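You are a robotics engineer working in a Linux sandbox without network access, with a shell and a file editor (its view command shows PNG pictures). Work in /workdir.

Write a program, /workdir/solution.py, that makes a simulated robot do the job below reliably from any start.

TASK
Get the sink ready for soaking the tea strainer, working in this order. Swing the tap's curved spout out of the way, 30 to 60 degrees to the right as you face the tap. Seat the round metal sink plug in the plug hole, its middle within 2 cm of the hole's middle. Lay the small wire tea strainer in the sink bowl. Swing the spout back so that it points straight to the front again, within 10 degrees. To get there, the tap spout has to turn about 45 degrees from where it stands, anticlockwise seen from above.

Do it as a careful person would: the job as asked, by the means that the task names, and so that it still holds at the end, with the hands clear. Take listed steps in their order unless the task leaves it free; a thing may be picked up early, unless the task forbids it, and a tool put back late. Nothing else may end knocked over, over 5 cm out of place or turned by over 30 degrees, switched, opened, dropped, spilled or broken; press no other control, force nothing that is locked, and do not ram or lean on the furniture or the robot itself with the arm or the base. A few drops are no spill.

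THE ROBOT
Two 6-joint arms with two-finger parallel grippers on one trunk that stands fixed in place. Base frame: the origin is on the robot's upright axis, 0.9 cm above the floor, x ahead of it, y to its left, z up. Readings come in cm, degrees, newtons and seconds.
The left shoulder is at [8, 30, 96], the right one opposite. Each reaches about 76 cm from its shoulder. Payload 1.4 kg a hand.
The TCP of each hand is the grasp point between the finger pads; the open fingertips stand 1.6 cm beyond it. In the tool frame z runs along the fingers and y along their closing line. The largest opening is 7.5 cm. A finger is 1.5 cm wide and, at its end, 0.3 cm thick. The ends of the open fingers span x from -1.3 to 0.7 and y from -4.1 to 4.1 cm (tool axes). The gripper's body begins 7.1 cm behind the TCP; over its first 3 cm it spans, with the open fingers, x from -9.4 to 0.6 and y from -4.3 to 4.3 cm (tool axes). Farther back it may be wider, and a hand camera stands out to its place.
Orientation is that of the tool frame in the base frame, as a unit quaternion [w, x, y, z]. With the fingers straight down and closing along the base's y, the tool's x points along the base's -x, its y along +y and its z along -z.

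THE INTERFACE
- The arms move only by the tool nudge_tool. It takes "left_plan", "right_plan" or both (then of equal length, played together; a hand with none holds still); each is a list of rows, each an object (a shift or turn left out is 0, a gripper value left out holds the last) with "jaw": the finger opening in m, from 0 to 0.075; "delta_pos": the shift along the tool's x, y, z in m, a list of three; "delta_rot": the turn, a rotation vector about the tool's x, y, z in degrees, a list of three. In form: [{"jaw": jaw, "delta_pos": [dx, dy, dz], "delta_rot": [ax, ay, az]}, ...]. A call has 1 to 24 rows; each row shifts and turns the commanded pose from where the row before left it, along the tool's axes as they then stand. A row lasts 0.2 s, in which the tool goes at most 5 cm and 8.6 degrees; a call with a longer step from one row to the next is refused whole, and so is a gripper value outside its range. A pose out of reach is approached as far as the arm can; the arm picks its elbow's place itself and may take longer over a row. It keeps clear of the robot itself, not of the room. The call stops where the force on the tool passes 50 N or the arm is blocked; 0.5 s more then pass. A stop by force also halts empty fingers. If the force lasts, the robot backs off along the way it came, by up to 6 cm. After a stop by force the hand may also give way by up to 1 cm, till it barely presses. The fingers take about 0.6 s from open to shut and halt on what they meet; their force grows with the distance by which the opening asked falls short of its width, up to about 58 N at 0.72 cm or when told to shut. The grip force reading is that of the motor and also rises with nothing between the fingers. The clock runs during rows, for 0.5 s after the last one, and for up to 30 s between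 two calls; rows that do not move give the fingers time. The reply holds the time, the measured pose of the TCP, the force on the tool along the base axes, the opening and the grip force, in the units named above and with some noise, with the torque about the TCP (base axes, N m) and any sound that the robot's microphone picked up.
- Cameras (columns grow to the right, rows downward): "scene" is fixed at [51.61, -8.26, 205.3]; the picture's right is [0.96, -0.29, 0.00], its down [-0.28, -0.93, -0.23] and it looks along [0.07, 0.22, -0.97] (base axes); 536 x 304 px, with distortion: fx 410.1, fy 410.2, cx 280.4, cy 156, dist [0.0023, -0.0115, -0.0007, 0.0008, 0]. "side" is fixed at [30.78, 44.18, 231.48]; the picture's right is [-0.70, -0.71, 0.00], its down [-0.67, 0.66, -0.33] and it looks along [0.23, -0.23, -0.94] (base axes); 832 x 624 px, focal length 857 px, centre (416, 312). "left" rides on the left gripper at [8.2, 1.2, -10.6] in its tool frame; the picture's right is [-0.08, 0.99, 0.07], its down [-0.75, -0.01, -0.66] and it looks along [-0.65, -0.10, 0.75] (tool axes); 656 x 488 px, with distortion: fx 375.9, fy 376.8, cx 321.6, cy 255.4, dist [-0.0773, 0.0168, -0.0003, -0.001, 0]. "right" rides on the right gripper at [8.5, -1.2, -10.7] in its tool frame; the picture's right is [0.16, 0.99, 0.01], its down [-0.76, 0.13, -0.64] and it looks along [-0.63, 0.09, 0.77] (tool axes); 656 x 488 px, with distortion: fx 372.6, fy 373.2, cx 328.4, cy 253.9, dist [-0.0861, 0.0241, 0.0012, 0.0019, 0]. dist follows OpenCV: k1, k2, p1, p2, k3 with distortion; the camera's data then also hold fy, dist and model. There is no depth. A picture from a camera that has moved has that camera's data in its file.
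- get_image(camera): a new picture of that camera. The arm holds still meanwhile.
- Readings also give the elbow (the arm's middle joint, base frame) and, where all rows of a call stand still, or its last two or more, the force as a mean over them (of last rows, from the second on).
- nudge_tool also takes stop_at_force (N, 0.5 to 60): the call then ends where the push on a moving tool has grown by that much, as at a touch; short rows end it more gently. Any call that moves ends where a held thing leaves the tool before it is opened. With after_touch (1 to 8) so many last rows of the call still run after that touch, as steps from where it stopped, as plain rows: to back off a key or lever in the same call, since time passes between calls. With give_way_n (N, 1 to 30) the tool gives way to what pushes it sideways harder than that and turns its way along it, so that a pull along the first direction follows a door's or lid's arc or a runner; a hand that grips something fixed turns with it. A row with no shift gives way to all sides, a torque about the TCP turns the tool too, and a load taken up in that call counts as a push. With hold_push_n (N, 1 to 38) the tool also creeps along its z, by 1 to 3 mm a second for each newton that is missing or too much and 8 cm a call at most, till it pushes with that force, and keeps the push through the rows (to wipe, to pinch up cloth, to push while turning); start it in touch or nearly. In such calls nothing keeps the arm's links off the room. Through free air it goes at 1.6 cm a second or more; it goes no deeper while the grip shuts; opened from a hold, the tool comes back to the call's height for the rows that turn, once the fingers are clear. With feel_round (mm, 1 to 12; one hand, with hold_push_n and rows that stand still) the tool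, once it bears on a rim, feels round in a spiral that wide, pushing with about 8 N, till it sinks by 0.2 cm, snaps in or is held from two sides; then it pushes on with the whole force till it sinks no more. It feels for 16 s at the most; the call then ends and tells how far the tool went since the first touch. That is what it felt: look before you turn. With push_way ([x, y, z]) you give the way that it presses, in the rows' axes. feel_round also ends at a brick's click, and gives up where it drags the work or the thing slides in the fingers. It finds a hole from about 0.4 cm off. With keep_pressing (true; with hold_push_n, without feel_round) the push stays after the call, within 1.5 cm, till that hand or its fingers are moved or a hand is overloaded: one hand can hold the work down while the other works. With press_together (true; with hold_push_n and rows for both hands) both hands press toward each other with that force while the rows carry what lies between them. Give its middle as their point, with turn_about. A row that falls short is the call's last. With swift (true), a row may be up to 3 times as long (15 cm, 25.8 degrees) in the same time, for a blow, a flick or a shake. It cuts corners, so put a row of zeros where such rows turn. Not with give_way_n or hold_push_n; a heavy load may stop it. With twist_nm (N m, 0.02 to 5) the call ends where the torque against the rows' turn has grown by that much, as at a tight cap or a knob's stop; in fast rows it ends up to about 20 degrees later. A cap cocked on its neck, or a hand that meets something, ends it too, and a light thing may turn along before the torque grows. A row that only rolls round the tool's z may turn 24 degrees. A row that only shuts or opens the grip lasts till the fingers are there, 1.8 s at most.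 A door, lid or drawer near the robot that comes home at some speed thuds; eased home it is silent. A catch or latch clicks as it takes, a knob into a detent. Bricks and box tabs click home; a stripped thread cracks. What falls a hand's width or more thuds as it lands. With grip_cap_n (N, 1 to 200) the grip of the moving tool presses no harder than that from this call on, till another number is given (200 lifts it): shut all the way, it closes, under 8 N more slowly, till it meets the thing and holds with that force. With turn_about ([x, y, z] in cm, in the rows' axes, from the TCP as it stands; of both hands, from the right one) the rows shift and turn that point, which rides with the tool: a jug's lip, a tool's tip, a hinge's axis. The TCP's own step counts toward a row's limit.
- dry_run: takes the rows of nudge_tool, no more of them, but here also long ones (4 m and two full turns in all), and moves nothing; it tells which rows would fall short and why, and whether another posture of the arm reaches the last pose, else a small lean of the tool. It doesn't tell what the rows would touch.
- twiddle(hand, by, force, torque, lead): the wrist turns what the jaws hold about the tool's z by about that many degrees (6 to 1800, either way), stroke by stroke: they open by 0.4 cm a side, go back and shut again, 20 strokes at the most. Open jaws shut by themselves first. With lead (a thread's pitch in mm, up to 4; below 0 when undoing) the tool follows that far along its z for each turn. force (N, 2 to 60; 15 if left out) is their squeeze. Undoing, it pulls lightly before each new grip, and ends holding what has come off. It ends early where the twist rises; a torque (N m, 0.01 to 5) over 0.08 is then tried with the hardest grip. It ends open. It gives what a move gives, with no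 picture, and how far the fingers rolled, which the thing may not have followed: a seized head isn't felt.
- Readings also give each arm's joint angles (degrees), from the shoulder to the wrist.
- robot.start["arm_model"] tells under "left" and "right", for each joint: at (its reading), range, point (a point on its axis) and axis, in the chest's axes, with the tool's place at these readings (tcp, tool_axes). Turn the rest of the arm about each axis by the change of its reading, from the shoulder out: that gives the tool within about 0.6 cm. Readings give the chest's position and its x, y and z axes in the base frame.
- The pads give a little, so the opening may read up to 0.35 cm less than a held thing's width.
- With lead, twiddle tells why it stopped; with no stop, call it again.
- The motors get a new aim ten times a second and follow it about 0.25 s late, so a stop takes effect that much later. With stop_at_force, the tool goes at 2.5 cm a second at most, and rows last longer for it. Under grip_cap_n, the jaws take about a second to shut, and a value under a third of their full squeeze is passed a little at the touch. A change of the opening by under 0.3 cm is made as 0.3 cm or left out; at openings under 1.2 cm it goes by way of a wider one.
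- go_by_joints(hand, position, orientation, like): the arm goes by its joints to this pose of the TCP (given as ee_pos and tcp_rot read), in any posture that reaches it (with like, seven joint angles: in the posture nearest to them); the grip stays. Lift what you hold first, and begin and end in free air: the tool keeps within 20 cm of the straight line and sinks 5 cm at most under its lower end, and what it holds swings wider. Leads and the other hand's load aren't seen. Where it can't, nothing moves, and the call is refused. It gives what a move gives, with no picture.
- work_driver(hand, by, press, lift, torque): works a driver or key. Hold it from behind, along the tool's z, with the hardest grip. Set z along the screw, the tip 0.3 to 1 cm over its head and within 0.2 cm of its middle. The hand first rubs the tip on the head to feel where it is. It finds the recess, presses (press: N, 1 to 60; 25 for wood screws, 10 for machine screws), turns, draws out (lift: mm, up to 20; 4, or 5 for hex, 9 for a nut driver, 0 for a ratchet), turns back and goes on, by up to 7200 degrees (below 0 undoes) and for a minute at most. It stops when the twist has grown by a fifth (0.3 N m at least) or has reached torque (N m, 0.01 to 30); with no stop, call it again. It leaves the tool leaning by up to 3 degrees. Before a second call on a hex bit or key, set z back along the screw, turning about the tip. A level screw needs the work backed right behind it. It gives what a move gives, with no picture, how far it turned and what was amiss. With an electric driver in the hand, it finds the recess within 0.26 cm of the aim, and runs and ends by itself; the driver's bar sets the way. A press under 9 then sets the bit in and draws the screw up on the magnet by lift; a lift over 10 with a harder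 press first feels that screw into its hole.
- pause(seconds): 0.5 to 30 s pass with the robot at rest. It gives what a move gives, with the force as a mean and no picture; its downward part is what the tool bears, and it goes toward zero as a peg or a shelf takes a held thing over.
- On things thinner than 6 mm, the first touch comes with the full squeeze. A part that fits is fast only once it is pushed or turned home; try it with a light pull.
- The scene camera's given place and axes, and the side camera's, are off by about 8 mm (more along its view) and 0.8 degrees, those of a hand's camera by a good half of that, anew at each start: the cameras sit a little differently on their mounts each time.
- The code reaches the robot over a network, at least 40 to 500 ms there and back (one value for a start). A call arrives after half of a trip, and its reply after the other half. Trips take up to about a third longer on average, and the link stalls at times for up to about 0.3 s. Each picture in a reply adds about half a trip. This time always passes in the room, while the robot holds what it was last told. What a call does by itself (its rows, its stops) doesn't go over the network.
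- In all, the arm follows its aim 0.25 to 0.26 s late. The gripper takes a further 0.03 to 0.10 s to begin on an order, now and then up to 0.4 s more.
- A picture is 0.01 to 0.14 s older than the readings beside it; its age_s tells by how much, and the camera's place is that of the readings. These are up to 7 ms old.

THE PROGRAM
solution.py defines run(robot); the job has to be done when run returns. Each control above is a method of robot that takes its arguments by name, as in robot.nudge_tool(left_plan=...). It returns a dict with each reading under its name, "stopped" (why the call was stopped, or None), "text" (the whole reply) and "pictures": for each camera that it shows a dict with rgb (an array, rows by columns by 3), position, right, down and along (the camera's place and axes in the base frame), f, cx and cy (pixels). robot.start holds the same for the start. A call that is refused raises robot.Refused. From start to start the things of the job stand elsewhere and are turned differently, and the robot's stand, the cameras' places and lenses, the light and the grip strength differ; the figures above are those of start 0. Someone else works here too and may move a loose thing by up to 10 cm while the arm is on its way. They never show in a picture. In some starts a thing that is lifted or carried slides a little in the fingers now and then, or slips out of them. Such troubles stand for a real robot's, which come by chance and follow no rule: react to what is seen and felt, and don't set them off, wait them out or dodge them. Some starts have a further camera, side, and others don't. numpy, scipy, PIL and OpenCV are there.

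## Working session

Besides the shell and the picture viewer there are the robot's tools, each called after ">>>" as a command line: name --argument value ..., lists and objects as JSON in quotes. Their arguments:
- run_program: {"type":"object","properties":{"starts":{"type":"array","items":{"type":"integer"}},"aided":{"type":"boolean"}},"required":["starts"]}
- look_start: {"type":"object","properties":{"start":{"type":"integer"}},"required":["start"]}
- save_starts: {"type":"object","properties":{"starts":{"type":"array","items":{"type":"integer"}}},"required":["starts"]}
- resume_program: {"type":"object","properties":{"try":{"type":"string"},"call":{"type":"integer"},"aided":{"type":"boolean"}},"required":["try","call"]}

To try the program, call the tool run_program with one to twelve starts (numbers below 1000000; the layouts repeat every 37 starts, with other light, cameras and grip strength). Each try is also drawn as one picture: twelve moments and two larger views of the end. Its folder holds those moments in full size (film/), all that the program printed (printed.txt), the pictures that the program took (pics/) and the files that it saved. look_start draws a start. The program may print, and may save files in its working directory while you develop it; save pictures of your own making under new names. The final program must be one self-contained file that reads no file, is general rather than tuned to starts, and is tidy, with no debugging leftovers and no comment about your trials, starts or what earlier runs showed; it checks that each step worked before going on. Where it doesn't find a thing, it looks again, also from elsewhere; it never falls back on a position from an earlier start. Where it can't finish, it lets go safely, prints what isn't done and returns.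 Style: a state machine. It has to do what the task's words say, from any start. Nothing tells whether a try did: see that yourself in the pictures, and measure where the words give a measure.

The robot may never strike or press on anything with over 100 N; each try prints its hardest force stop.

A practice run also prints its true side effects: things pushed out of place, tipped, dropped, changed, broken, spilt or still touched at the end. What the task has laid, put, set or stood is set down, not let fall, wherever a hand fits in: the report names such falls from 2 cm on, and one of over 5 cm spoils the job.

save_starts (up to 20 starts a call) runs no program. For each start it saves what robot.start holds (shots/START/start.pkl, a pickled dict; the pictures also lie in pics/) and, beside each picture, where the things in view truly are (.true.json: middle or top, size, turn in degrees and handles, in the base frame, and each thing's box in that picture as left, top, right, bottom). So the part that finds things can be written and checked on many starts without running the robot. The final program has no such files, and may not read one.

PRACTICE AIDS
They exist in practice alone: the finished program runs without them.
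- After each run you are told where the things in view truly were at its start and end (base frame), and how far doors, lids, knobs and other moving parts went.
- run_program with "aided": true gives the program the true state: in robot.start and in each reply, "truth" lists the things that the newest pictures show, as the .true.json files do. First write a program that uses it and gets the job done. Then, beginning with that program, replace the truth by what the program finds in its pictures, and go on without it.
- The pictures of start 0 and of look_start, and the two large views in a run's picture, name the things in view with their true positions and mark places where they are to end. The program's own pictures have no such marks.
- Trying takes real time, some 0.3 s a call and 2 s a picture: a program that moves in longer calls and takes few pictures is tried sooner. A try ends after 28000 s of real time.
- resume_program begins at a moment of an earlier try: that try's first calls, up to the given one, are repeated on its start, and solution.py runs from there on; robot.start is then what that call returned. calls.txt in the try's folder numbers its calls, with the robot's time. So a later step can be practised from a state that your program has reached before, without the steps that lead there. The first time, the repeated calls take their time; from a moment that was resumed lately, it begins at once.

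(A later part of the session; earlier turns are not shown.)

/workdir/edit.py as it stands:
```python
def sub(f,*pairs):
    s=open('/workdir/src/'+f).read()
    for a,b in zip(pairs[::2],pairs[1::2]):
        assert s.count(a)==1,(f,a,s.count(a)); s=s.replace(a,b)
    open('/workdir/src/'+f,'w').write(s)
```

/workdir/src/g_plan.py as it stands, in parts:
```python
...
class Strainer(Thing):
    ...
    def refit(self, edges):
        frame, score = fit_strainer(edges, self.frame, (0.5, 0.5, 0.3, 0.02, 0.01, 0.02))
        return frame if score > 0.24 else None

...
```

```bash
cd /workdir && cat src/e_find.py src/f_things.py
```

```text
# ---------------------------------------------------------------- finding the fingers and the sink

def best_apart(trials, scores, apart, count):
    """Indices of the best trials that differ from one another by at least apart in some parameter."""
    order, chosen = np.argsort(-scores)[:20000], []
    while len(order) and len(chosen) < count:
        chosen.append(order[0])
        order = order[(np.abs(trials[order] - trials[order[0]]) >= apart).any(1)]
    return chosen


def finger_outline(opening):
    edges = (((0.5, 0.29, 1.5), (0.6, 0.71, -1.2), 18), ((0.6, 0.71, -1.2), (0.6, 1.87, -4.0), 18),
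             ((-1.06, 0.0, 1.2), (-4.55, 0.16, -3.0), 24), ((0.5, 0.03, 1.62), (0.5, 0.22, 1.62), 4))
    return strokes(*[(np.linspace(*edge) + (0, opening / 2, 0)) * (1, side, 1) for side in (-1, 1) for edge in edges])


def hand_mask(view, camera, opening):
    """Where the gripper covers its own camera's picture."""
    finger = np.array([(0.6, 0, 1.7), (0.6, 0.3, 1.7), (-1.1, 0, 1.3), (-6.5, 0.1, -4.5), (0.6, 2.3, -4.8),
                       (0.6, 2.3, -7.0), (-6.5, 2.3, -7.0), (-6.5, 0, -7.0)]) + (0, opening / 2, 0)
    mask = np.zeros((view.height, view.width), np.uint8)
    for part in (finger, finger * (1, -1, 1), grid((0.6, -9), (-4.6, 4.6), (-5.9, -11))):
        cv2.fillConvexPoly(mask, cv2.convexHull(np.int32(view.project(part, camera))), 1)
    return cv2.dilate(mask, np.ones((9, 9), np.uint8)) > 0


def fit_camera(picture, camera, opening):
    """The hand camera's place in the tool frame, corrected by where the open fingers show."""
    view = View(picture)
    view.frame = camera
    edges, outline = Edges(view), finger_outline(opening)
    shifts = grid(np.arange(-1.2, 1.21, 0.08), np.arange(-1.2, 1.21, 0.16), np.arange(-2, 2.1, 0.25)) @ camera[:3, :3].T
    scores = edges.match(outline[::2], pose(pos=shifts), 1.5)
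    fits = [small_pose(edges.settle(outline, small_pose, [0.5] * 3 + [0.004] * 3, np.r_[shifts[k], 0, 0, 0]))
            for k in best_apart(shifts, scores, 0.3, 6)]
    scores = edges.match(outline, np.array(fits))
    return inverse(fits[scores.argmax()]) @ camera


def rounded_box(centre, half, corner, height, step=0.25):
    points = []
    for k, signs in enumerate(((1, 1), (-1, 1), (-1, -1), (1, -1), (1, 1))):
        middle = np.r_[np.add(centre, np.subtract(half, corner) * signs), 0]
        points.append(circle(corner, height, 16, middle, (k * np.pi / 2, (k + 1) * np.pi / 2)))
    points = np.concatenate(points)[:65]
    run = np.r_[0, np.cumsum(np.linalg.norm(np.diff(points, axis=0), axis=1))]
    return np.stack([np.interp(np.arange(0, run[-1], step), run, column) for column in points.T], 1)


def in_sight(points, eye):
    """Which points the counter doesn't hide from eye."""
    if eye[2] <= RIM:
        return (points[..., 2] < COUNTER) & (box_distance(eye, (0, 0), (18.45, 22.97), 4.85) < 0)
    share = np.maximum(RIM - points[..., 2:3], 0) / (eye[2] - np.minimum(points[..., 2:3], RIM))
    at_rim = points[..., :3] + share * (eye - points[..., :3])
    return (points[..., 2] > COUNTER - 0.6) | (box_distance(at_rim, (0, 0), (18.45, 22.97), 4.85) < -0.3)


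def sink_outline(eye):
    lines = [rounded_box((3, 0), (25.5, 27), 2.4, 17.1), rounded_box((0, 0), (18.45, 22.97), 4.85, 16.92),
             rounded_box((0, 0), (17, 21.55), 4.15, 0.46), np.linspace((BACK, -60, COUNTER), (BACK, 40, COUNTER), 100),
             *[circle(radius, height, centre=HOLE) for radius, height in DRAIN_RINGS],
             *tube_sides(np.linspace(TAP + 27 * Z, TAP + 40 * Z, 30), SPOUT_RADIUS, eye),
             *tube_sides(np.linspace(TAP + 18.5 * Z, TAP + 25 * Z, 20), 1.8, eye)]
    outline = strokes(*lines)
    return outline[in_sight(outline, eye)]


def speckle_contrast(edges, frames, soft):
    """How much more speckled the counter round the sink shows than the steel rim, for each of the sink's frames."""
    stone = rounded_box((3, 0), (26.7, 28.7), 2, COUNTER, 3)
    steel = (3, 0, 0) + (stone - (3, 0, 0)) * (0.89, 0.88, 1)
    pairs = np.stack([stone, steel])
    maps = np.dstack([blur(edges.speckle, soft) / (blur(edges.open, soft) + 1e-3), edges.open])
    scores = []
    for part in np.array_split(frames, 1 + len(frames) // 1000):
        points = pairs @ part[:, None, :3, :3].transpose(0, 1, 3, 2) + part[:, None, None, :3, 3]
        found = sample(maps, edges.view.project(points))
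        scores.append(((found[:, 0, :, 0] - found[:, 1, :, 0]) * (found[..., 1].min(1) > 0.99)).mean(1))
    return np.concatenate(scores)


def find_sink(view):
    """The sink's frame from a fixed camera, searched all over the robot's reach; and the fit's score."""
    edges = Edges(view)
    usual_floor = 91.0 - COUNTER
    trials = grid(np.arange(10, 85, 2), np.arange(-95, 96, 2), [usual_floor], np.radians(np.arange(-72, 73, 4)))
    facing = trials[:, 0] * np.cos(trials[:, 3]) + trials[:, 1] * np.sin(trials[:, 3])
    trials = trials[(facing > 45) & (facing < 95)]
    frames = level_pose(*trials.T)
    rims = strokes(rounded_box((3, 0), (25.5, 27), 2, RIM, 5), rounded_box((0, 0), (18.45, 22.97), 4.85, COUNTER, 4))
    scores = speckle_contrast(edges, frames, 1.5) + edges.match(rims, frames, 2.5)
    fits = []
    for rough in frames[best_apart(trials, scores, (5, 5, 1, 0.12), 10)]:
        def place(six):
            return shifted(rough, COUNTER * Z) @ small_pose(six) @ pose(pos=-COUNTER * Z)

        values, score, _ = fit_sink(edges, place, np.array([2, 2, 1.5, 0.01, 0.01, 0.04]), 3)
        fits.append((place(values * (1, 1, 1, 0, 0, 1)), score))
    return max(fits, key=lambda fit: fit[1])


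def fit_sink(edges, place, spread, width=20):
    """The parameters of place that put the sink's outline on its edges, their score and their firmness."""
    rough = place(0 * spread)
    outline = edges.shown(sink_outline(carry(inverse(rough), edges.view.frame[:3, 3])), rough, 4)
    if len(outline) < 20:
        return 0 * spread, 0.0, None
    values, score = edges.search(outline, place, spread, width=width,
                                 bonus=lambda frames, soft: speckle_contrast(edges, frames, soft))
    slopes = edges.slopes(outline, place, spread, values)
    trust = np.clip(edges.response(*edges.trace(outline, place(values))), 0, 1) / 20
    return values, score, slopes.T * trust @ slopes


# ---------------------------------------------------------------- finding the spout, the plug and the strainer

def find_spout(edges):
    """The spout's angle and its score: the streaks of the chrome run along the tube and end at its sides."""
    eye, angles, scores = edges.view.frame[:3, 3], np.radians(np.arange(-30, 85, 0.5)), []
    for angle in angles:
        line = spout_line(angle)[21:]
        within = strokes(*[side for radius in (0.2, 0.6, 1.05) for side in tube_sides(line, radius, eye)])
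        beside = strokes(*[side for radius in (1.7, 2.1) for side in tube_sides(line, radius, eye)])
        scores.append(edges.match(within, np.eye(4), 1)[0] - edges.match(beside, np.eye(4), 1)[0])
    return angles[np.argmax(scores)], max(scores)


def plug_outline():
    """The plug's edge, stem and knob as seen from its own +x."""
    near, far = (-1.45, 1.45), (np.pi - 1.45, np.pi + 1.45)
    return strokes(circle(PLUG_RADIUS, 0.33, 64), circle(0.5, 1.0, 8, span=near),
                   circle(0.92, 2.0, 16, span=near), circle(0.83, 2.47, 16, span=far))


def find_plug(edges, near=(0, 0), within=30):
    """The plug's frame, in the middle of its underside on the bowl's floor, and its score."""
    eye, outline = edges.view.frame[:3, 3], plug_outline()
    drain = strokes(*[circle(radius, height, 48, HOLE) for radius, height in DRAIN_RINGS])
    drain_seen = ndimage.median_filter(edges.response(*edges.trace(drain, np.eye(4)), 1), 9).clip(0, 0.5)
    knob = np.r_[circle(0.4, 1.2, 6), circle(0.8, 2.2, 10)]
    disc = np.r_[circle(1.5, 0.7, 10, span=(-2, 2)), circle(2.2, 0.6, 14, span=(-2.2, 2.2))]

    def facing(points):
        return pose(turn(Z, np.arctan2(eye[1] - points[..., 1], eye[0] - points[..., 0])), points)

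    def clues(frames, soft=0):
        """The chrome knob sparkles, the disc is smooth, and no ring of the drain may show through it."""
        covered = np.linalg.norm(frames[:, None, :2, 3] - drain[:, :2], axis=2) < PLUG_RADIUS - 0.2
        return (0.7 * (edges.speckle_at(knob, frames) - 0.5) - np.maximum(edges.speckle_at(disc, frames) - 0.43, 0)
                - covered @ drain_seen / 80)

    spots = grid(np.arange(-15, 15.1, 0.25), np.arange(-19.5, 19.6, 0.25), [0])
    spots = spots[in_sight(spots, eye) & (np.linalg.norm(spots[:, :2] - near[:2], axis=1) < within)]
    fits = [(None, 0.0)]
    if len(spots):
        frames = facing(spots)
        for spot in spots[best_apart(spots, edges.match(outline[::2], frames, 1.5) + clues(frames), 1.0, 6)]:
            shift, score = edges.search(outline, lambda by: facing(spot + by @ (X, Y)), (0.6, 0.6), softs=(2.5, 1.5, 1),
                                        bonus=clues, width=3)
            fits.append((pose(pos=spot + shift @ (X, Y)), score))
    return max(fits, key=lambda fit: fit[1])


def strainer_wire():
    """The handle's wire. The strainer's frame has its origin in the middle of the rim's top, the handle along -x."""
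    side = np.r_[np.linspace((-3.6, 0.92, -0.1), (-5.3, 0.58, -0.1), 5)[:-1],
                 np.linspace((-5.3, 0.58, -0.1), (-13.4, 0.78, -0.2), 22)]
    return np.r_[side, circle(0.78, -0.2, 8, (-13.4, 0, 0), (0.5 * np.pi, 1.5 * np.pi)), side[::-1] * (1, -1, 1)]


def openness(edges, frames):
    """1 where the strainer's rim shows as a wide ring, 0 where it is seen edge on and any line would fit it."""
    sight = unit(edges.view.frame[:3, 3] - frames[..., :3, 3])
    return np.clip((np.abs((sight * frames[..., :3, 2]).sum(-1)) - 0.15) / 0.25, 0, 1)


def strainer_score(edges, rim, handle, frames, soft=0):
    parts = np.array([edges.match(rim, frames, soft), edges.match(handle, frames, soft)])
    return 0.75 * parts.min(0) + 0.25 * parts.max(0)


def find_strainer(edges, level, lying):
    """The strainer's frame on the counter or on the bowl's floor, and its score."""
    spots = grid(np.arange(-30, 26, 0.35), np.arange(-64, 20, 0.35), [level])
    spots = spots[(level_under(spots) == level) & (room_distance(spots + 3.5 * Z) > 2.5)]
    cups = spots + lying[:3, 3]
    spots = spots[in_sight(cups, edges.view.frame[:3, 3]) & (sample(edges.open, edges.view.project(cups)) > 0.5)]
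    if not len(spots):
        return None, 0.0
    rim, handle, scores, guesses = strokes(circle(3.37, 0, 32)), strokes(strainer_wire())[::2], [], []
    for yaw in np.arange(10) * np.pi / 5:
        frames = level_pose(*spots.T, yaw) @ lying
        scores.append(edges.match(rim, frames, 1.5) * openness(edges, frames))
    for spot in spots[best_apart(spots, np.max(scores, 0), 0.8, 30)]:
        trials = grid((-0.25, 0, 0.25), (-0.25, 0, 0.25), [0], np.radians(np.arange(0, 360, 2.5))) + (*spot, 0)
        frames = level_pose(*trials.T) @ lying
        fitting = room_distance(frames[:, :3] @ (*STRAINER_FEET[0], 1)) > -1.5
        scores = strainer_score(edges, rim, handle, frames, 1.5) * openness(edges, frames) * fitting
        guesses += [(*trials[k], scores[k]) for k in best_apart(trials, scores, (9, 9, 9, 0.3), 3)]
    guesses = np.array(guesses)
    chosen = guesses[best_apart(guesses[:, :4], guesses[:, 4], (1.5, 1.5, 1.5, 0.15), 6), :4]
    fits = [fit_strainer(edges, level_pose(*guess) @ lying, (0.4, 0.4, 0.25, 0.04, 0.02, 0.06)) for guess in chosen]
    return max([(frame, score * openness(edges, frame)) for frame, score in fits], key=lambda fit: fit[1])


def fit_strainer(edges, rough, spread, width=5):
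    """Refines a rough frame of the strainer. Its wire shows at least two pixels wide."""
    eye = carry(inverse(rough), edges.view.frame[:3, 3])
    thickness = np.hypot(0.08, 0.8 * np.linalg.norm(eye + 8 * X) / edges.view.focal[0])
    rim = strokes(circle(3.55, 0, 60), circle(3.16, 0, 52))
    handle = strokes(*tube_sides(strainer_wire(), thickness, eye))
    values, _ = edges.search(np.r_[rim, handle], lambda six: rough @ small_pose(six), spread,
                             softs=(2.5, 1.5, 1, 0.7), width=width)
    frame = rough @ small_pose(values)
    return frame, strainer_score(edges, rim, handle, frame)[0]


COUNTER_CELLS = grid(np.arange(-30, 12, 1.5), np.arange(-72, -28, 1.5), [COUNTER + 2.4])


def green_cells(edges):
    """For each cell of the counter: 1 where it shows green like the sponge and the brush, -1 where not, 0 unseen."""
    pixels = edges.view.project(COUNTER_CELLS)
    seen = sample(edges.open, pixels) > 0.99
    if seen.sum() < 200:
        return np.zeros(len(seen))
    green = sample(np.log(blur(np.float32(edges.view.rgb), 1.5) + 10), pixels) @ (-1, 1, 0)
    return seen * np.where(green - np.median(green[seen]) > 0.25, 1, -1)


def find_bottle(edges):
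    """Where the washing-up liquid stands on the counter, and its score."""
    eye = edges.view.frame[:3, 3]
    heights = np.arange(0.5, 18, 0.4)
    side = np.c_[0 * heights, np.interp(heights, (12, 14, 17, 18), (3.2, 2.7, 1.55, 1.45)), heights]
    outline = strokes(side, side * (1, -1, 1), *[circle(3.2, up, 12, span=(-1.1, 1.1)) for up in (0.1, 4.3, 10.2)])
    spots = grid(np.arange(-5, 28, 0.4), np.arange(-66, -30, 0.4), [COUNTER])
    scores = edges.match(outline[::2], level_pose(*spots.T, bearing(eye - spots)), 1.5)
    return spots[scores.argmax()], scores.max()
```

```bash
cd /workdir && cat src/g_plan.py
```

```text
# ---------------------------------------------------------------- choosing grips and places

WAY_IN = (1.0, 2.3)
HOVER = (2.5, 4.5)


@dataclass
class Grips:
    """Ways to take a thing: the tool's poses, the thing's frame in the shut hand, its width there, and the costs."""

    tools: np.ndarray
    held: np.ndarray
    widths: np.ndarray
    costs: np.ndarray


class Thing:
    """A loose thing of the job: where it was last seen, and what went wrong with it so far."""

    name, spheres, worth_a_look = "", None, 0.0

    def __init__(self, world):
        self.world, self.frame = world, None
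        self.missed_at, self.failed_tools = None, []

    def put(self, frame):
        self.frame = frame
        self.world.loose[self.name] = placed_spheres(frame, self.spheres)

    def plan_place(self, arm, held, places):
        """The cost and the tool pose of the best of the places for the thing when it is held so."""
        tools = places[0] @ inverse(held)
        costs = places[1] + arm.strain(tools, self.ignored)
        best = np.argsort(costs)[:100]
        costs = costs[best] + 0.5 * arm.strain(backed(tools[best], *WAY_IN), self.ignored)
        return costs.min(), tools[best[costs.argmin()]]

    def plan_grip(self, arm, places):
        """The cost and the index of the best grip from which the thing can also be put down."""
        grips = self.grips()
        tips = (grips.tools @ grid([0], (-2.4, 2.4), (-1, 1.2), [1]).T)[:, :3].transpose(0, 2, 1)
        crowding = np.maximum(1.5 - self.world.loose_distance(tips, self.ignored).min(1), 0)
        costs = (grips.costs + 2 * crowding ** 2 + self.distrust(grips.tools) + arm.strain(grips.tools, self.ignored)
                 + 0.5 * arm.strain(backed(grips.tools, HOVER[0], WAY_IN[1]), self.ignored))
        best = (np.inf, None)
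        for k in best_apart(grips.held[:, :3].reshape(-1, 12), -costs, np.tile((0.15, 0.15, 0.15, 2.5), 3), 40):
            if costs[k] < best[0]:
                cost = costs[k] + self.plan_place(arm, grips.held[k], places)[0]
                best = (cost, k) if cost < best[0] else best
        return best

    def distrust(self, tools):
        return sum(4 * np.exp(-(((tools - failed) * (3, 3, 3, 0.3)) ** 2).sum((1, 2))) for failed in self.failed_tools)

    @property
    def ignored(self):
        return self.name, "left", "right"


class Plug(Thing):
    name, spheres, worth_a_look = "plug", PLUG_SPHERES, 0.46

    def off_hole(self):
        return np.linalg.norm(self.frame[:2, 3] - HOLE[:2])

    def scan(self, edges, about):
        """The likeliest frames in a picture, with their scores, on the surface round a point."""
        return [find_plug(edges), find_plug(edges, about, 2)]

    def refit(self, edges):
        frame, score = find_plug(edges, self.frame[:3, 3], 2)
        return frame if score > 0.4 else None

    def grips(self):
        """Grips of the knob; those that reach farthest roll the hand and take it with the very fingertips."""
        pitch, lean = np.radians(grid(np.arange(-12, 61, 4), np.arange(-20, 21, 10))).T
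        full = pose(attitude(0, pitch, lean), 2.6 * Z)
        pitch, roll, short = grid(np.arange(52, 68, 1.5), np.arange(-50, 51, 10), (0.5, 0.9, 1.15, 1.35)).T
        tipped = backed(pose(attitude(0, np.radians(pitch)) @ turn(Z, np.radians(roll)), 2.1 * Z), short[:, None], 0)
        ways = np.r_[full, tipped]
        costs = 2 * (np.arccos(-ways[:, 2, 2]) - 0.2) ** 2 + 50 * ways[:, 2, 1] ** 2 + np.r_[0 * lean, 8 * short ** 2]
        turns = pose(turn(Z, np.radians(np.arange(-180, 180, 6))))
        ways, costs = np.repeat(ways, len(turns), 0), np.repeat(costs, len(turns))
        return Grips(self.frame @ np.resize(turns, ways.shape) @ ways, inverse(ways), np.full(len(ways), 2.0), costs)

    def places(self, other):
        """Frames in which the plug may be set down, and their costs: on the hole, or else on the way there."""
        share, yaw, tilt = grid((1, 0.7, 0.4), np.radians(np.arange(-180, 180, 6)), np.radians((-4, 0, 4))).T
        spots = HOLE + np.outer(1 - share, (self.frame[:3, 3] - HOLE) * (1, 1, 0)) + np.outer(np.abs(tilt), 2 * Z)
        return level_pose(*spots.T, yaw) @ pose(turn(Y, tilt)), 30 * (1 - share) + 1000 * tilt ** 2


class Strainer(Thing):
    name, spheres, worth_a_look = "strainer", STRAINER_SPHERES, 0.37

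    def in_bowl(self):
        return self.frame is not None and self.frame[2, 3] < COUNTER / 2

    def lying(self):
        return UPRIGHT if self.frame[2, 2] > 0 else OVERTURNED

    def scan(self, edges, about):
        return [find_strainer(edges, level_under(about), lying) for lying in (UPRIGHT, OVERTURNED)]

    def refit(self, edges):
        frame, score = fit_strainer(edges, self.frame, (0.5, 0.5, 0.3, 0.02, 0.01, 0.02))
        return frame if score > 0.33 else None

    def plan_drag(self, arm):
        """The cost and the first and last tool pose with which the shut fingertips best draw the cup toward the arm."""
        toward = unit((arm.foot - self.frame[:3, 3]) * (1, 1, 0))
        yaw, pitch, roll = np.radians(grid(np.arange(-20, 21, 5), np.arange(30, 71, 2), np.arange(-80, 81, 10))).T
        rots = attitude(bearing(-toward) + yaw, pitch) @ turn(Z, roll)
        first = pose(rots, self.frame[:3, 3] + 0.5 * toward - 1.8 * Z - rots @ (0.3, 0, 1.5))
        last = shifted(first, 7 * toward)
        costs = 4 * pitch ** 2 + roll ** 2 + self.distrust(first)
        for tools in (first, last, backed(first, HOVER[0], WAY_IN[1])):
            costs += arm.strain(tools, self.ignored, opening=0)
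        return costs.min(), first[costs.argmin()], last[costs.argmin()]

    def grips(self):
        parts = [self.handle_grips()] + ([self.rim_grips()] if self.lying() is UPRIGHT else [])
        return Grips(*map(np.concatenate, zip(*parts)))

    def handle_grips(self):
        """Grips across the handle. In a skew one the closing fingers turn the strainer square to themselves."""
        options = grid((-6, -8), (0, 180), np.arange(-20, 21, 10), np.arange(-10, 56, 5))
        along, (way, skew, pitch) = options[:, 0], np.radians(options[:, 1:].T)
        points = carry(self.frame, np.outer(along, X))
        points[:, 2] = np.maximum(points[:, 2], level_under(points) + 1.6 * np.cos(pitch) + 0.5 * np.sin(pitch) - 0.2)
        square = bearing(self.frame[:3, 0]) + way
        return (pose(attitude(square + skew, pitch), points), inverse(pose(attitude(square, pitch), points)) @ self.frame,
                np.full(len(way), 1.75), 2 * (pitch - 0.2) ** 2 + 8 * skew ** 2 + 0.1 * way - 0.1 * along)

    def rim_grips(self):
        """Pinches of the cup's rim, away from the handle."""
        around, side, pitch = np.radians(grid(np.arange(-120, 121, 10), (-90, 90), np.arange(0, 56, 5))).T
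        points = carry(self.frame, 3.2 * turn(Z, around) @ X) - np.outer(0.5 * np.sin(pitch), Z)
        tools = pose(attitude(bearing(self.frame[:3, 0]) + around + side, pitch), points)
        return tools, inverse(tools) @ self.frame, np.full(len(side), 0.5), 2 * (pitch - 0.2) ** 2 + 3 + np.cos(around)

    def places(self, other):
        return [np.concatenate(part) for part in zip(self.bowl_places(), self.relay_places(other))]

    def footprints(self, frames):
        return self.spheres[:, :3] @ frames[:, :3, :3].transpose(0, 2, 1) + frames[:, None, :3, 3]

    def bowl_places(self):
        """Frames in which it may be laid on the bowl's floor, clear of the walls and the plug, and their costs."""
        x, y, yaw = grid(np.arange(-12, 13, 2), np.arange(-16, 17, 2), np.radians(np.arange(-180, 180, 10))).T
        frames = level_pose(x, y, 0, yaw) @ self.lying()
        points = self.footprints(frames)
        free = np.minimum(-box_distance(points, (0, 0), (17, 21.5), 4), box_distance(points, HOLE[:2], (4, 4), 4))
        free = (free - self.spheres[:, 3]).min(1)
        frames, costs = frames[free > 1.2], 0.5 * np.maximum(3.5 - free[free > 1.2], 0) ** 2
        frames = (frames[:, None] @ pose(turn(Y, np.radians([-10, -5, 0, 8, 16])))).reshape(-1, 4, 4)
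        frames[:, 2, 3] = -(frames[:, 2, :3] @ STRAINER_FEET.T).min(1)
        return frames, (costs[:, None] + (5, 1, 0, 1, 5)).ravel()

    def relay_places(self, other):
        """Frames on the counter from which the other arm can take it on, and their costs."""
        x, y, yaw = grid(np.arange(-26, 8, 3), np.arange(-44, -8, 3), np.radians(np.arange(-180, 180, 15))).T
        frames = level_pose(x, y, COUNTER, yaw) @ self.lying()
        points = self.footprints(frames)
        on_top = np.minimum(box_distance(points, (0, 0), (19, 23.5), 5), points[..., 0] - FRONT - 2).min(1) > 1.5
        frames = frames[on_top & (self.world.loose_distance(points, self.ignored).min(1) > 3.5)]
        handles, heading = frames[:, :3, 3] - 6 * frames[:, :3, 0], bearing(frames[:, :3, 0])
        costs = np.min([other.strain(pose(attitude(heading + way, pitch), handles), self.ignored) + 0.3 * way + pitch
                        for way in (0, np.pi) for pitch in (0.35, 0.55, 0.75)], 0)
        usable = (costs < 6) & (not self.in_bowl())
        return frames[usable], costs[usable] + 8


def plan_swing(arm, first, last):
    """The cost and the tool poses of the best way to lead the spout by its mouth from one angle to another."""
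    options = grid(np.radians(np.arange(-80, 81, 5)), np.radians(np.arange(50, 126, 5)), (1, 0.5, 0), (0.7, -0.3))
    yaw, pitch, follow, depth = options.T
    ignored = ("spout", "left", "right")

    def tools(angle):
        mouth = spout_line(angle)[-1] + 2.7 * Z
        return backed(pose(attitude(yaw + follow * angle, pitch), mouth), -depth[:, None], 0)

    costs = (pitch - np.pi / 2) ** 2 + 1.5 * (1 - follow) + 3 * (0.7 - depth)
    for angle in (first, last):
        costs += (0.8 * (yaw - (1 - follow) * angle) ** 2 + arm.strain(tools(angle), ignored)
                  + arm.strain(backed(tools(angle), 7, 0), ignored))
    return costs.min(), [tools(angle)[costs.argmin()] for angle in np.linspace(first, last, 10)]
```

```bash
cd /workdir && cat src/h_job.py; cat src/x_*.py
```

```text
# ---------------------------------------------------------------- the job

class State(Enum):
    FIND_SINK = auto()
    SWING_AWAY = auto()
    FIND_PLUG = auto()
    TAKE_PLUG = auto()
    SEAT_PLUG = auto()
    FIND_STRAINER = auto()
    DRAG_STRAINER = auto()
    TAKE_STRAINER = auto()
    LAY_STRAINER = auto()
    CHECK_PLUG = auto()
    SWING_BACK = auto()
    DONE = auto()
    GIVE_UP = auto()


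STEPS = ("swinging the spout away", "seating the plug", "laying the strainer in the bowl", "swinging the spout back")
AFTER_SETBACK = {State.TAKE_PLUG: State.FIND_PLUG, State.DRAG_STRAINER: State.FIND_STRAINER,
                 State.TAKE_STRAINER: State.FIND_STRAINER}
MOST_VISITS = 10
SINK_MARKS = np.r_[rounded_box((0, 0), (18, 22), 5, COUNTER, 10), grid((-2, 14), (-15, 0, 15), [0])]
TAP_MARKS = np.r_[grid([18], (-20, 0, 20), [COUNTER]), grid([10], (-25, 25), [COUNTER])]
FLOOR_SPOTS = grid((-14, -7, 0, 7, 14), (-18, -9, 0, 9, 18), [0])
COUNTER_SPOTS = np.r_[grid((-19, -5, 9), (-27, -38, -50), [COUNTER + 2]), circle(7, COUNTER + 2, 12, (-3, -38, 0))]


class Job:
    def __init__(self, robot):
        self.robot, self.world = robot, World()
        self.arms = [Arm(robot, side, self.world) for side in ("left", "right")]
        self.plug, self.strainer = Plug(self.world), Strainer(self.world)
        self.arm, self.oriented = None, set()
        self.held = None
        self.strainer_fell = False
        self.green, self.bottle_score = np.zeros(len(COUNTER_CELLS)), 0.45
        self.visits, self.steps_done = Counter(), 0

    def run(self):
        state = State.FIND_SINK
        while state not in (State.DONE, State.GIVE_UP):
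            self.visits[state] += 1
            if self.visits[state] > MOST_VISITS:
                state = State.GIVE_UP
            else:
                state = self.attempt(getattr(self, state.name.lower())) or AFTER_SETBACK.get(state, state)
        if self.arm:
            self.attempt(self.let_go)
            self.attempt(self.arm.park)
        print("Done." if state is State.DONE else "Not done: " + "; ".join(STEPS[self.steps_done:]) + ".")

    def attempt(self, action):
        try:
            return action()
        except (Setback, self.robot.Refused) as setback:
            print(f"Setback in {action.__name__}: {setback}")
            return None

    # ------------------------------------------------------------ states

    def find_sink(self):
        views = [self.fixed_view(camera) for camera in ("scene", "side") if camera in self.robot.start["pictures"]]
        if self.visits[State.FIND_SINK] > 2:
            views += [arm.look_out() for arm in self.arms]
        fits = []
        for view in views:
            sink, score = find_sink(view)
            if score > 0.66:
                fits.append(sink)
                view.frame = inverse(sink) @ view.frame
                self.note_green(Edges(view), 1.0)
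        if not fits:
            raise Setback("the sink is not to be seen")
        self.world.sink = between(fits[0], fits[-1], [0.5])[0]
        self.world.loose["trunk"] = placed_spheres(inverse(self.world.sink), grid([0], [0], (90, 105, 120), [14]))
        self.world.loose["bottle"] = grid((15, 22), np.arange(-60, -39, 5), COUNTER + np.arange(3, 20, 5), [4])
        return State.SWING_AWAY

    def swing_away(self):
        if not 35 <= self.measure_spout() <= 55:
            self.swing((45, 41, 38))
            return State.SWING_AWAY
        self.steps_done = 1
        return State.FIND_PLUG

    def find_plug(self):
        self.locate(self.plug, FLOOR_SPOTS)
        if self.plug.off_hole() > 0.8 + 0.1 * self.visits[State.SEAT_PLUG]:
            return State.TAKE_PLUG
        self.steps_done = 2
        return State.FIND_STRAINER

    def take_plug(self):
        if not self.take(self.plug):
            raise Setback("no arm reaches the plug")
        return State.SEAT_PLUG

    def seat_plug(self):
        self.set_down(self.plug, push=8)
        return State.FIND_PLUG

    def find_strainer(self):
        areas = (COUNTER_SPOTS, FLOOR_SPOTS)
        self.locate(self.strainer, *(reversed(areas) if self.strainer.in_bowl() else areas))
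        if not self.strainer.in_bowl() or (self.strainer_fell and self.visits[State.TAKE_STRAINER] < 5):
            return State.TAKE_STRAINER
        self.steps_done = 3
        return State.CHECK_PLUG

    def drag_strainer(self):
        strainer = self.strainer
        arm = self.use(min(self.arms, key=lambda each: strainer.plan_drag(each)[0]))
        cost, *tools = strainer.plan_drag(arm)
        if cost == np.inf:
            raise Setback("no arm reaches the strainer")
        arm.jaw, planned_at = 0, strainer.frame[:3, 3]
        self.hover(strainer, tools[0])
        first, last = shifted(np.array(tools), strainer.frame[:3, 3] - planned_at)
        strainer.failed_tools.append(first)
        arm.grasp(first, WAY_IN, 20)
        arm.glide(last, pace=0.7, push=4)
        strainer.put(shifted(strainer.frame, (last - first)[:3, 3]))
        arm.release()
        return State.FIND_STRAINER

    def take_strainer(self):
        return State.LAY_STRAINER if self.take(self.strainer) else State.DRAG_STRAINER

    def lay_strainer(self):
        self.strainer_fell = not self.set_down(self.strainer, push=3)
        return State.FIND_STRAINER

    def check_plug(self):
        self.locate(self.plug, FLOOR_SPOTS)
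        if self.plug.off_hole() < 1.2 + 0.07 * self.visits[State.SEAT_PLUG]:
            return State.SWING_BACK
        self.steps_done = 1
        return State.TAKE_PLUG

    def swing_back(self):
        if abs(self.measure_spout()) <= 5:
            return State.DONE
        self.swing((0,))
        return State.SWING_BACK

    # ------------------------------------------------------------ the arms

    def other(self, arm):
        return self.arms[arm is self.arms[0]]

    def nearest(self, point):
        return min(self.arms, key=lambda arm: np.linalg.norm((arm.foot - point)[:2]) - 8 * (arm is self.arm))

    def use(self, arm):
        """Frees the hands, gets the other arm out of the way, and has this one learn where it stands."""
        self.let_go()
        other = self.other(arm)
        if arm is not self.arm:
            arm.note_place()
            if other is self.arm or box_distance(other.tool[:3, 3], (0, -15), (-FRONT, 45)) < 0:
                other.park()
            other.note_place()
            self.arm = arm
        if arm.side not in self.oriented:
            if arm.inspect(SINK_MARKS, 45, -Z)[1] < 0.7:
                arm.shun_viewpoint()
                raise Setback(f"the {arm.side} hand does not see the sink")
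            self.oriented.add(arm.side)
        if other.side not in self.oriented:
            other.learn_sink_from(arm)
        return arm

    def let_go(self):
        """Lowers what the hand may hold onto the surface beneath, and takes the fingers off it."""
        arm = self.arm
        if arm and arm.way_out:
            if arm.holds():
                load = placed_spheres(arm.tool, arm.load)
                arm.settle(shifted(arm.tool, -(load[:, 2] - load[:, 3] - level_under(load)).min() * Z), 0.5)
            arm.release()

    # ------------------------------------------------------------ looking

    def fixed_view(self, camera):
        return View(self.robot.get_image(camera=camera)["pictures"][camera])

    def note_green(self, edges, weight):
        self.green += weight * green_cells(edges)
        self.world.loose["sponge and brush"] = np.insert(COUNTER_CELLS[self.green > 0] - 0.7 * Z, 3, 1.8, axis=1)

    def measure_spout(self):
        line = spout_line(self.world.spout)
        arm = self.use(self.nearest(line[-1]))
        way = 3 * turn(Z, 0.5 * self.world.spout) @ X - 1.5 * Z
        angle, score = find_spout(arm.inspect(np.r_[line[12::3], TAP_MARKS], 34, way)[0])
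        if score < 0.15:
            arm.shun_viewpoint()
            raise Setback("the spout is not to be seen")
        self.world.spout = angle
        return np.degrees(angle)

    def look_down(self, points, distance, steepness):
        """Takes a picture of some points from above, and notes what stands about on the counter."""
        edges, _ = self.use(self.nearest(points.mean(0))).inspect(points, distance, -steepness * Z)
        if level_under(points.mean(0)) and edges.view.frame[2, 3] > COUNTER + 15:
            self.note_green(edges, 0.4)
            bottle, score = find_bottle(edges)
            if score > self.bottle_score:
                self.bottle_score = score
                self.world.loose["bottle"] = grid([bottle[0]], [bottle[1]], COUNTER + np.arange(2, 19, 2), [3.8])
        return edges

    def sweep(self, thing, spots):
        """Looks over an area from one viewpoint after another, and yields frames at which the thing may be."""
        unseen = spots
        for _ in range(3):
            edges = self.look_down(unseen, 33, 6)
            self.arm.shun_viewpoint()
            eye = edges.view.frame[:3, 3]
            seen = ((sample(edges.open, edges.view.project(unseen)) > 0.5) & in_sight(unseen, eye)
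                    & (unit(eye - unseen)[:, 2] > 0.6))
            unseen = spots if seen.all() else unseen[~seen]
            frame, score = max(thing.scan(edges, spots.mean(0)), key=lambda fit: fit[1])
            if score > thing.worth_a_look:
                yield frame

    def locate(self, thing, *areas):
        """Looks closely where the thing was last, then at each guess from a search of the areas, till it shows."""
        known = [] if thing.frame is None else [thing.frame]
        for guess in chain(known, *[self.sweep(thing, spots) for spots in areas]):
            points = carry(guess, thing.spheres[:, :3])
            edges = self.look_down(np.r_[points, circle(6, 0, 6, points.mean(0))], 25, 3)
            fits = [(frame, score + 0.1 * (score > 0 and gap(frame, guess)[0] < 2.5))
                    for frame, score in thing.scan(edges, guess[:3, 3])]
            frame, score = max(fits, key=lambda fit: fit[1])
            if score > 0.5:
                thing.put(frame)
                return
            self.arm.shun_viewpoint()
        raise Setback(f"the {thing.name} is not to be seen")

    # ------------------------------------------------------------ handling

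    def swing(self, targets):
        """Leads the spout by its mouth to the first of the angles (degrees) that an arm reaches well."""
        plans = [(plan_swing(arm, self.world.spout, np.radians(target))[0] + 0.3 * abs(target - targets[0]), arm, target)
                 for target in targets for arm in self.arms]
        _, arm, target = min(plans, key=lambda plan: plan[0] - 0.5 * (plan[1] is self.arm))
        cost, tools = plan_swing(self.use(arm), self.world.spout, np.radians(target))
        if cost == np.inf:
            raise Setback(f"the {arm.side} arm does not reach the spout")
        arm.jaw = WIDE
        arm.travel(arm.postures(backed(tools[0], 7, 0))[0])
        arm.grasp(tools[0], (3.7, 0), 20)
        if not 1.2 < arm.opening < 3.5:
            raise Setback("the fingers missed the spout")
        try:
            arm.glide(*tools[1:], pace=1.0)
            arm.settle(tools[-1], 0.6)
        finally:
            self.world.spout = bearing(TAP - arm.tool[:3, 3])
        arm.release()

    def hover(self, thing, tool):
        """Stops short of a tool pose and looks once more where the thing lies."""
        self.arm.travel(self.arm.postures(backed(tool, *HOVER))[0])
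        frame = thing.refit(self.arm.look()[0])
        if frame is not None:
            thing.put(frame)
        elif thing.missed_at is None or gap(thing.missed_at, thing.frame)[0] > 1.5:
            thing.missed_at = thing.frame
            raise Setback(f"the {thing.name} does not show where it was")

    def take(self, thing):
        """Grips a thing with the arm that does it best; tells whether any arm reaches it."""
        plans = [(*thing.plan_grip(arm, thing.places(self.other(arm))), arm) for arm in self.arms]
        cost, choice, arm = min(plans, key=lambda plan: plan[0] - (plan[2] is self.arm))
        if cost == np.inf:
            return False
        grips = thing.grips()
        self.use(arm).jaw = grips.widths[choice] + 2.5 - 1.5 * abs(grips.tools[choice, 2, 1])
        self.hover(thing, grips.tools[choice])
        grips = thing.grips()
        thing.failed_tools.append(grips.tools[choice])
        arm.grasp(grips.tools[choice], WAY_IN, 30)
        if arm.opening < 0.1 or abs(arm.opening - grips.widths[choice]) > 0.9:
            raise Setback(f"the fingers missed the {thing.name}")
        thing.failed_tools.pop()
        del self.world.loose[thing.name]
        self.held = grips.held[choice]
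        arm.load = placed_spheres(self.held, thing.spheres)
        return True

    def set_down(self, thing, push):
        """Carries the held thing to its place, presses it lightly down and lets go; tells whether it was still held."""
        arm = self.arm
        if not arm.holds():
            frame = arm.tool @ self.held
            thing.put(shifted(frame, (level_under(frame[:3, 3]) + 1 - frame[2, 3]) * Z))
            arm.release()
            return False
        cost, place = thing.plan_place(arm, self.held, thing.places(self.other(arm)))
        if cost == np.inf:
            self.let_go()
            return False
        arm.glide(shifted(arm.tool, 2.5 * Z), pace=1.0)
        arm.travel(arm.postures(shifted(place, 2.5 * Z))[0], pace=2.0, margin=2.0)
        arm.look()
        arm.settle(shifted(place, 1.2 * Z), 0.3)
        arm.settle(place, 0.45, pace=0.5)
        arm.glide(arm.tool, push=push)
        kept = arm.holds()
        thing.put(arm.tool @ self.held)
        arm.release()
        return kept


def run(robot):
    Job(robot).run()

import pickle
np.set_printoptions(precision=2,suppress=True,linewidth=200)
class Exp:
    def __init__(s,robot):
        s.r=robot; s.log=[]; s.T={}; s.tr(robot.start)
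        o=np.array(s.T['sink bowl inside']['top']); d=np.array(s.T['tap spout']['pivot'])-o
        s.w=World(); s.w.sink=s.S=pose(turn(Z,np.arctan2(d[1],d[0])),o)
        s.L=Arm(robot,'left',s.w); s.R=Arm(robot,'right',s.w)
    def tr(s,rep):
        for x in rep.get('truth') or []: s.T[x['name']]=x
    def loc(s,p): return carry(inverse(s.S),p)
    def at(s,a,p,tilt,side=0,roll=0,ignore=()):
        p=np.array(p,float); ts=np.arange(-10,110,2); P=pose(a.attitudes(p,ts,[side],[roll]),p)
        q,room=a.solve(P); ok=(room>0.06)&(q[:,2]>0.3); ok&=a.clearance(q,ignore,False)>0.8
        assert ok.any(),p
        k=np.argmin(np.where(ok,abs(ts-tilt),1e3)); print('  tilt',ts[k],end=' '); return P[k]
    def say(s,a,t=''):
        print(t,a.side[0],a.tool[:3,3],'err',a.measured[:3,3]-a.commanded[:3,3],'dq',np.degrees(a.joints-a.kin.solve(a.commanded)[0][0]),'F',a.force,'w',a.opening,a.reply[a.side+'_finger_force'],a.reply['stopped'],a.reply['time'],[l for l in a.reply['text'].split('\n') if not l.startswith(('left','right','time','chest'))])
    def go(s,a,*args,ignore=(),**kw):
        a.travel(s.at(a,*args,ignore=ignore),ignore=ignore,**kw); s.say(a,'go')
    def pic(s,c,tag=''):
        rep=s.r.get_image(camera=c); s.tr(rep); a=s.R if c=='right' else s.L
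        s.log.append(dict(cam=c,tag=tag,pic=rep['pictures'][c],tool=a.measured,q=a.joints,w=a.opening,T=dict(s.T),S=s.S))
    def save(s):
        pickle.dump(s.log,open('log.pkl','wb'))
def run(robot):
    e=Exp(robot)
    try: main(e)
    finally: e.save()


# ---- dev logging (never in the final program)
import pickle, time as _time, traceback, sys
np.set_printoptions(precision=1,suppress=True,linewidth=200)
_D=dict(T={},S=None,log=[],state='')
def _tr(rep):
    for x in rep.get('truth') or []: _D['T'][x['name']]=x
    T=_D['T']
    if _D['S'] is None and 'sink bowl inside' in T and 'tap spout' in T:
        o=np.array(T['sink bowl inside']['top']); d=np.array(T['tap spout']['pivot'])-o; _D['S']=pose(turn(Z,np.arctan2(d[1],d[0])),o)
class _R:
    def __init__(s,r): s.r=r; s.start=r.start; s.Refused=r.Refused; _tr(r.start)
    def get_image(s,camera):
        rep=s.r.get_image(camera=camera); _tr(rep); _D['pic']=rep['pictures'][camera]; return rep
    def nudge_tool(s,**k):
        rep=s.r.nudge_tool(**k); _tr(rep); _D['n']=_D.get('n',0)+1; return rep
    def __getattr__(s,n): return getattr(s.r,n)
def _wrap(owner,name,after):
    f=owner[name] if isinstance(owner,dict) else getattr(owner,name)
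    def g(*a,**k):
        r=None
        try: r=f(*a,**k); return r
        finally: after(r,*a,**k)
    owner.__setitem__(name,g) if isinstance(owner,dict) else setattr(owner,name,g)
def _desc(t):
    R=t[:3,:3]; return '%s y%.0f p%.0f l%.0f'%(t[:3,3],np.degrees(np.arctan2(-R[0,1],R[1,1])),np.degrees(np.arctan2(-R[2,0],-R[2,2])),np.degrees(np.arcsin(R[2,1])))
def _played(r,a,*x,**k):
    rep=a.reply; _D.setdefault('moves',[]).append(dict(h=a.side,aims=a.kin.solve(np.array(x[0]))[0],cmd=a.kin.solve(a.commanded)[0][0],q=a.joints,qm=a.kin.solve(a.measured)[0][0],F=a.force,T=rep[a.side+'_torque'],jaw=a.jaw,text=rep['text'])); who=[f.name for f in traceback.extract_stack() if f.name in('travel','settle','glide','set_jaw','release')]
    print('    ',who[0] if who else '',a.side[0],'t%.0f'%rep['time'],_desc(a.tool),'lag',a.commanded[:3,3]-a.measured[:3,3],'F',a.force.round(),'w',a.opening,rep[a.side+'_finger_force'],'cl%.1f'%a.clearance(a.joints[None],('plug','strainer'),4.5)[0],rep['stopped'] or '',*[l for l in rep['text'].split('\n') if not l.startswith(('left','right','time','chest','hardest'))])
def _looked(r,a):
    if r is None: return
    _D['log'].append(dict(h=a.side,tag=_D['state'],pic=_D['pic'],true=a.tool,cam=a.camera,q=a.joints,w=a.opening,T=dict(_D['T']),S=_D['S'],s=r[1],err=a.errors.copy(),sink=a.world.sink,loose=dict(a.world.loose),spout=a.world.spout,found=[]))
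    print('   look',len(_D['log'])-1,'%.2f'%r[1],_desc(a.tool))
def _found(kind,top=False):
    def f(r,*a,**k):
        if r is None or r[0] is None: return
        if not top and any(f.name=='scan' for f in traceback.extract_stack()): return
        T,S=_D['T'],_D['S']; v=r[0]; tr=''
        _D['log'][-1]['found'].append((kind,v,r[1]))
        try:
            if kind=='spout': v=np.degrees(v).round(1); tr=T['tap spout']['now']
            elif kind=='plug': v=v[:3,3]; tr=carry(inverse(S),T['plug']['centre'])-1.35*Z,T['plug']['tilt']
            else:
                v=carry(v,-4.75*X),round(np.degrees(bearing(v[:3,0]))),round(v[2,2]); t=T['tea strainer']
                tr=carry(inverse(S),t['centre'])+.4*Z,round(t['yaw']-np.degrees(bearing(S[:3,0]))),t['tilt']
        except Exception: pass
        print('   FOUND',kind,'%.2f'%r[1],v,'truth',tr)
    return f
_JOBLINE=Job.__init__.__code__.co_firstlineno
_wrap(Arm,'play',_played); _wrap(Arm,'look',_looked)
for _k,_n in (('spout','find_spout'),('plug','find_plug'),('fit','fit_strainer')): _wrap(globals(),_n,_found(_k))
_wrap(globals(),'find_sink',lambda r,*a:print('   sink %.2f'%r[1]))
_wrap(Thing,'plan_grip',lambda r,t,a,*x,**k:r and print('   plan',a.side,'%.1f'%r[0],*((_desc(t.grips().tools[r[1]]),t.grips().widths[r[1]]) if r[1] is not None else '')))
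_wrap(Strainer,'plan_drag',lambda r,t,a:r and print('   drag',a.side,'%.1f'%r[0],_desc(r[1])))
for _c,_k in ((Plug,'plug'),(Strainer,'str')): _wrap(_c,'scan',lambda r,*a,_k=_k:r and _found(_k,True)(max(r,key=lambda x:x[1])))
def _state(n):
    f=getattr(Job,n)
    def g(s): _D['state']=n; print('STATE',n); return f(s)
    g.__name__=n; setattr(Job,n,g)
for _s in State:
    if hasattr(Job,_s.name.lower()): _state(_s.name.lower())
_run=run
def run(robot):
    try: _run(_R(robot))
    except Exception as e:
        print('  '+traceback.format_exc()); print('CRASH',repr(e))
    finally:
        pickle.dump(_D['log'],open('log.pkl','wb')); pickle.dump(_D.get('moves'),open('moves.pkl','wb'))
_out=open('trace.txt','w'); _print=print
def print(*a):
    _print(*a,file=_out,flush=True)
    if not str(a[0]).startswith(('  ','STATE')): _print(*a)
_run0=_run
def _run(robot):
    robot.start['pictures'].pop('side',None); _run0(robot)
```

```bash
cd /workdir && export OMP_NUM_THREADS=1 OPENBLAS_NUM_THREADS=1 && python - <<'E'
from edit import sub
sub('g_plan.py','return frame if score > 0.33 else None','return frame if score > 0.24 else None')
E
./build.sh && echo built && cat t24.py && cat chk.py && cat dev.py && ls runs | tail -3
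```

```text
built
from dev import *
D=[]
for d in sorted(glob.glob('runs/01[59]_*')+glob.glob('runs/02[0-9]_*')):
    try: L=pickle.load(open(d+'/log.pkl','rb'))
    except Exception: continue
    for i,l in enumerate(L):
        f=[x for x in l['found'] if x[0]=='spout']
        if f and l['S'] is not None: D.append(dict(d=d[5:],i=i,pic=l['pic'],frame=l['true']@l['cam'],cam=l['cam'],w=l['w'],t=l['T']['tap spout']['now'],f=np.degrees(f[0][1]),s=f[0][2]))
pickle.dump(D,open('tmp/spout.pkl','wb')); e=np.array([x['f']-x['t'] for x in D]); print(len(D),e.std(),np.sort(e)[:6],np.sort(e)[-8:])
ims=[]
for k in np.argsort(-np.abs(e))[:6]:
    x=D[k]; v=View(x['pic']); v.frame=x['frame']; eye=v.frame[:3,3]; c=v.project(spout_line(0)[21:]).mean(0); print(x['d'],x['i'],x['t'],x['f'],eye)
    ims.append(draw(v,[(np.concatenate(tube_sides(spout_line(np.radians(a))[::2],1.05,eye)),col) for a,col in ((x['t'],(0,255,0)),(x['f'],(0,0,255)))],1,(*(c-150),*(c+150)),.8))
cv2.imwrite('tmp/m.png',montage(ims,3))
import sys,glob,re,numpy as np
AB=dict(find_sink='K',swing_away='A',find_plug='p',take_plug='T',seat_plug='S',find_strainer='s',drag_strainer='D',take_strainer='t',lay_strainer='L',check_plug='c',swing_back='B')
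num=lambda s:[float(x) for x in re.findall(r'-?\d+\.?\d*',s)]
for d in sorted(glob.glob('/workdir/runs/%s_*'%sys.argv[1])):
    try: L=open(d+'/trace.txt').read().split('\n')
    except Exception: continue
    seq='';look=[];cl=[];F=[];sc={'plug':[],'str':[],'fit':[],'spout':[]};odd=[];sink=[];w=[];top=0
    for l in L:
        t=l.split()
        if not t: continue
        if t[0]=='STATE': seq+=AB.get(t[1],'?'); st=seq[-1]
        elif t[0]=='look': look.append(float(t[2]))
        elif t[0]=='sink': sink.append(t[1])
        elif t[0]=='Setback': seq+='!'
        elif t[0]=='FOUND':
            a,b=l.split('truth'); a,b=num(a),num(b); e=''
            if b: e=abs(a[1]-b[0]) if t[1]=='spout' else np.hypot(a[1]-b[0],a[2]-b[1]); e='(%.1f)'%e if e>(2 if t[1]=='spout' else .7) else ''
            sc[t[1]].append('%d'%round(100*a[0])+e)
        elif ' lag ' in l:
            cl.append((float(re.search(r' cl(\S+)',l)[1]),st,t[0])); F.append((round(np.linalg.norm(num(re.search(r' F (\[.*?\])',l)[1]))),st,t[0]))
            rest=re.search(r' cl\S+ *(.*)',l)[1]
            if rest.strip(): odd.append(st+':'+t[0]+':'+rest[:70])
            if t[0]=='set_jaw': w.append(re.search(r' w (\S+)',l)[1])
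    print(d.split('start')[-1],seq,'sink',*sink,'look>=%.2f'%min(look),'cl',*min(cl),'F',*max(F),'w',*w)
    print('    ',*['%s %s;'%(k,' '.join(v)) for k,v in sc.items()],*odd[:4])
import sys,glob,pickle,time
exec(''.join(open(f).read() for f in sorted(glob.glob('/workdir/src/[a-w]_*.py'))))
from data import load,sinkframe
from mont import montage
np.set_printoptions(precision=2,suppress=True,linewidth=200)
def toolof(s,h):
    return pose(Rotation.from_quat(s[h+'_tcp_rot'],scalar_first=True).as_matrix(),s[h+'_ee_pos'])
def draw(v,sets,k=1,box=None,gamma=1):
    im=v.rgb[:,:,::-1]; im=(255*(im/255.)**gamma).astype(np.uint8)
    x0,y0=0,0
    if box is not None:
        x0,y0,x1,y1=[int(b) for b in box]
        im=cv2.warpAffine(im,np.float32([[1,0,-x0],[0,1,-y0]]),(x1-x0,y1-y0))
    im=cv2.resize(im,None,fx=k,fy=k,interpolation=cv2.INTER_CUBIC)
    for pts,col in sets:
        for u in v.project(np.asarray(pts)[:,:3]):
            cv2.circle(im,tuple(np.round(((u-[x0,y0]+.5)*k-.5)*4).astype(int).tolist()),3,col,-1,16,2)
    return im
def runlog(name):
    return pickle.load(open(sorted(glob.glob('/workdir/runs/*'+name+'*'))[-1]+'/log.pkl','rb'))
_logs={}
def getv(r,key='true'):
    global _logs
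    if r['d'] not in _logs: _logs={r['d']:pickle.load(open(r['d']+'/log.pkl','rb'))}
    l=_logs[r['d']][r['n']]; v=View(l['pic']); v.frame=r[key]@r['cam']; return v,l
def ortho(v,x0,x1,y0,y1,z,k=10):
    xs=np.arange(x1,x0,-1/k); ys=np.arange(y1,y0,-1/k)
    P=np.stack(np.broadcast_arrays(xs[:,None],ys[None],z),-1)
    return cv2.remap(v.rgb[:,:,::-1].copy(),np.float32(v.project(P)),None,cv2.INTER_CUBIC)
021_start29
021_start3
021_start31
```

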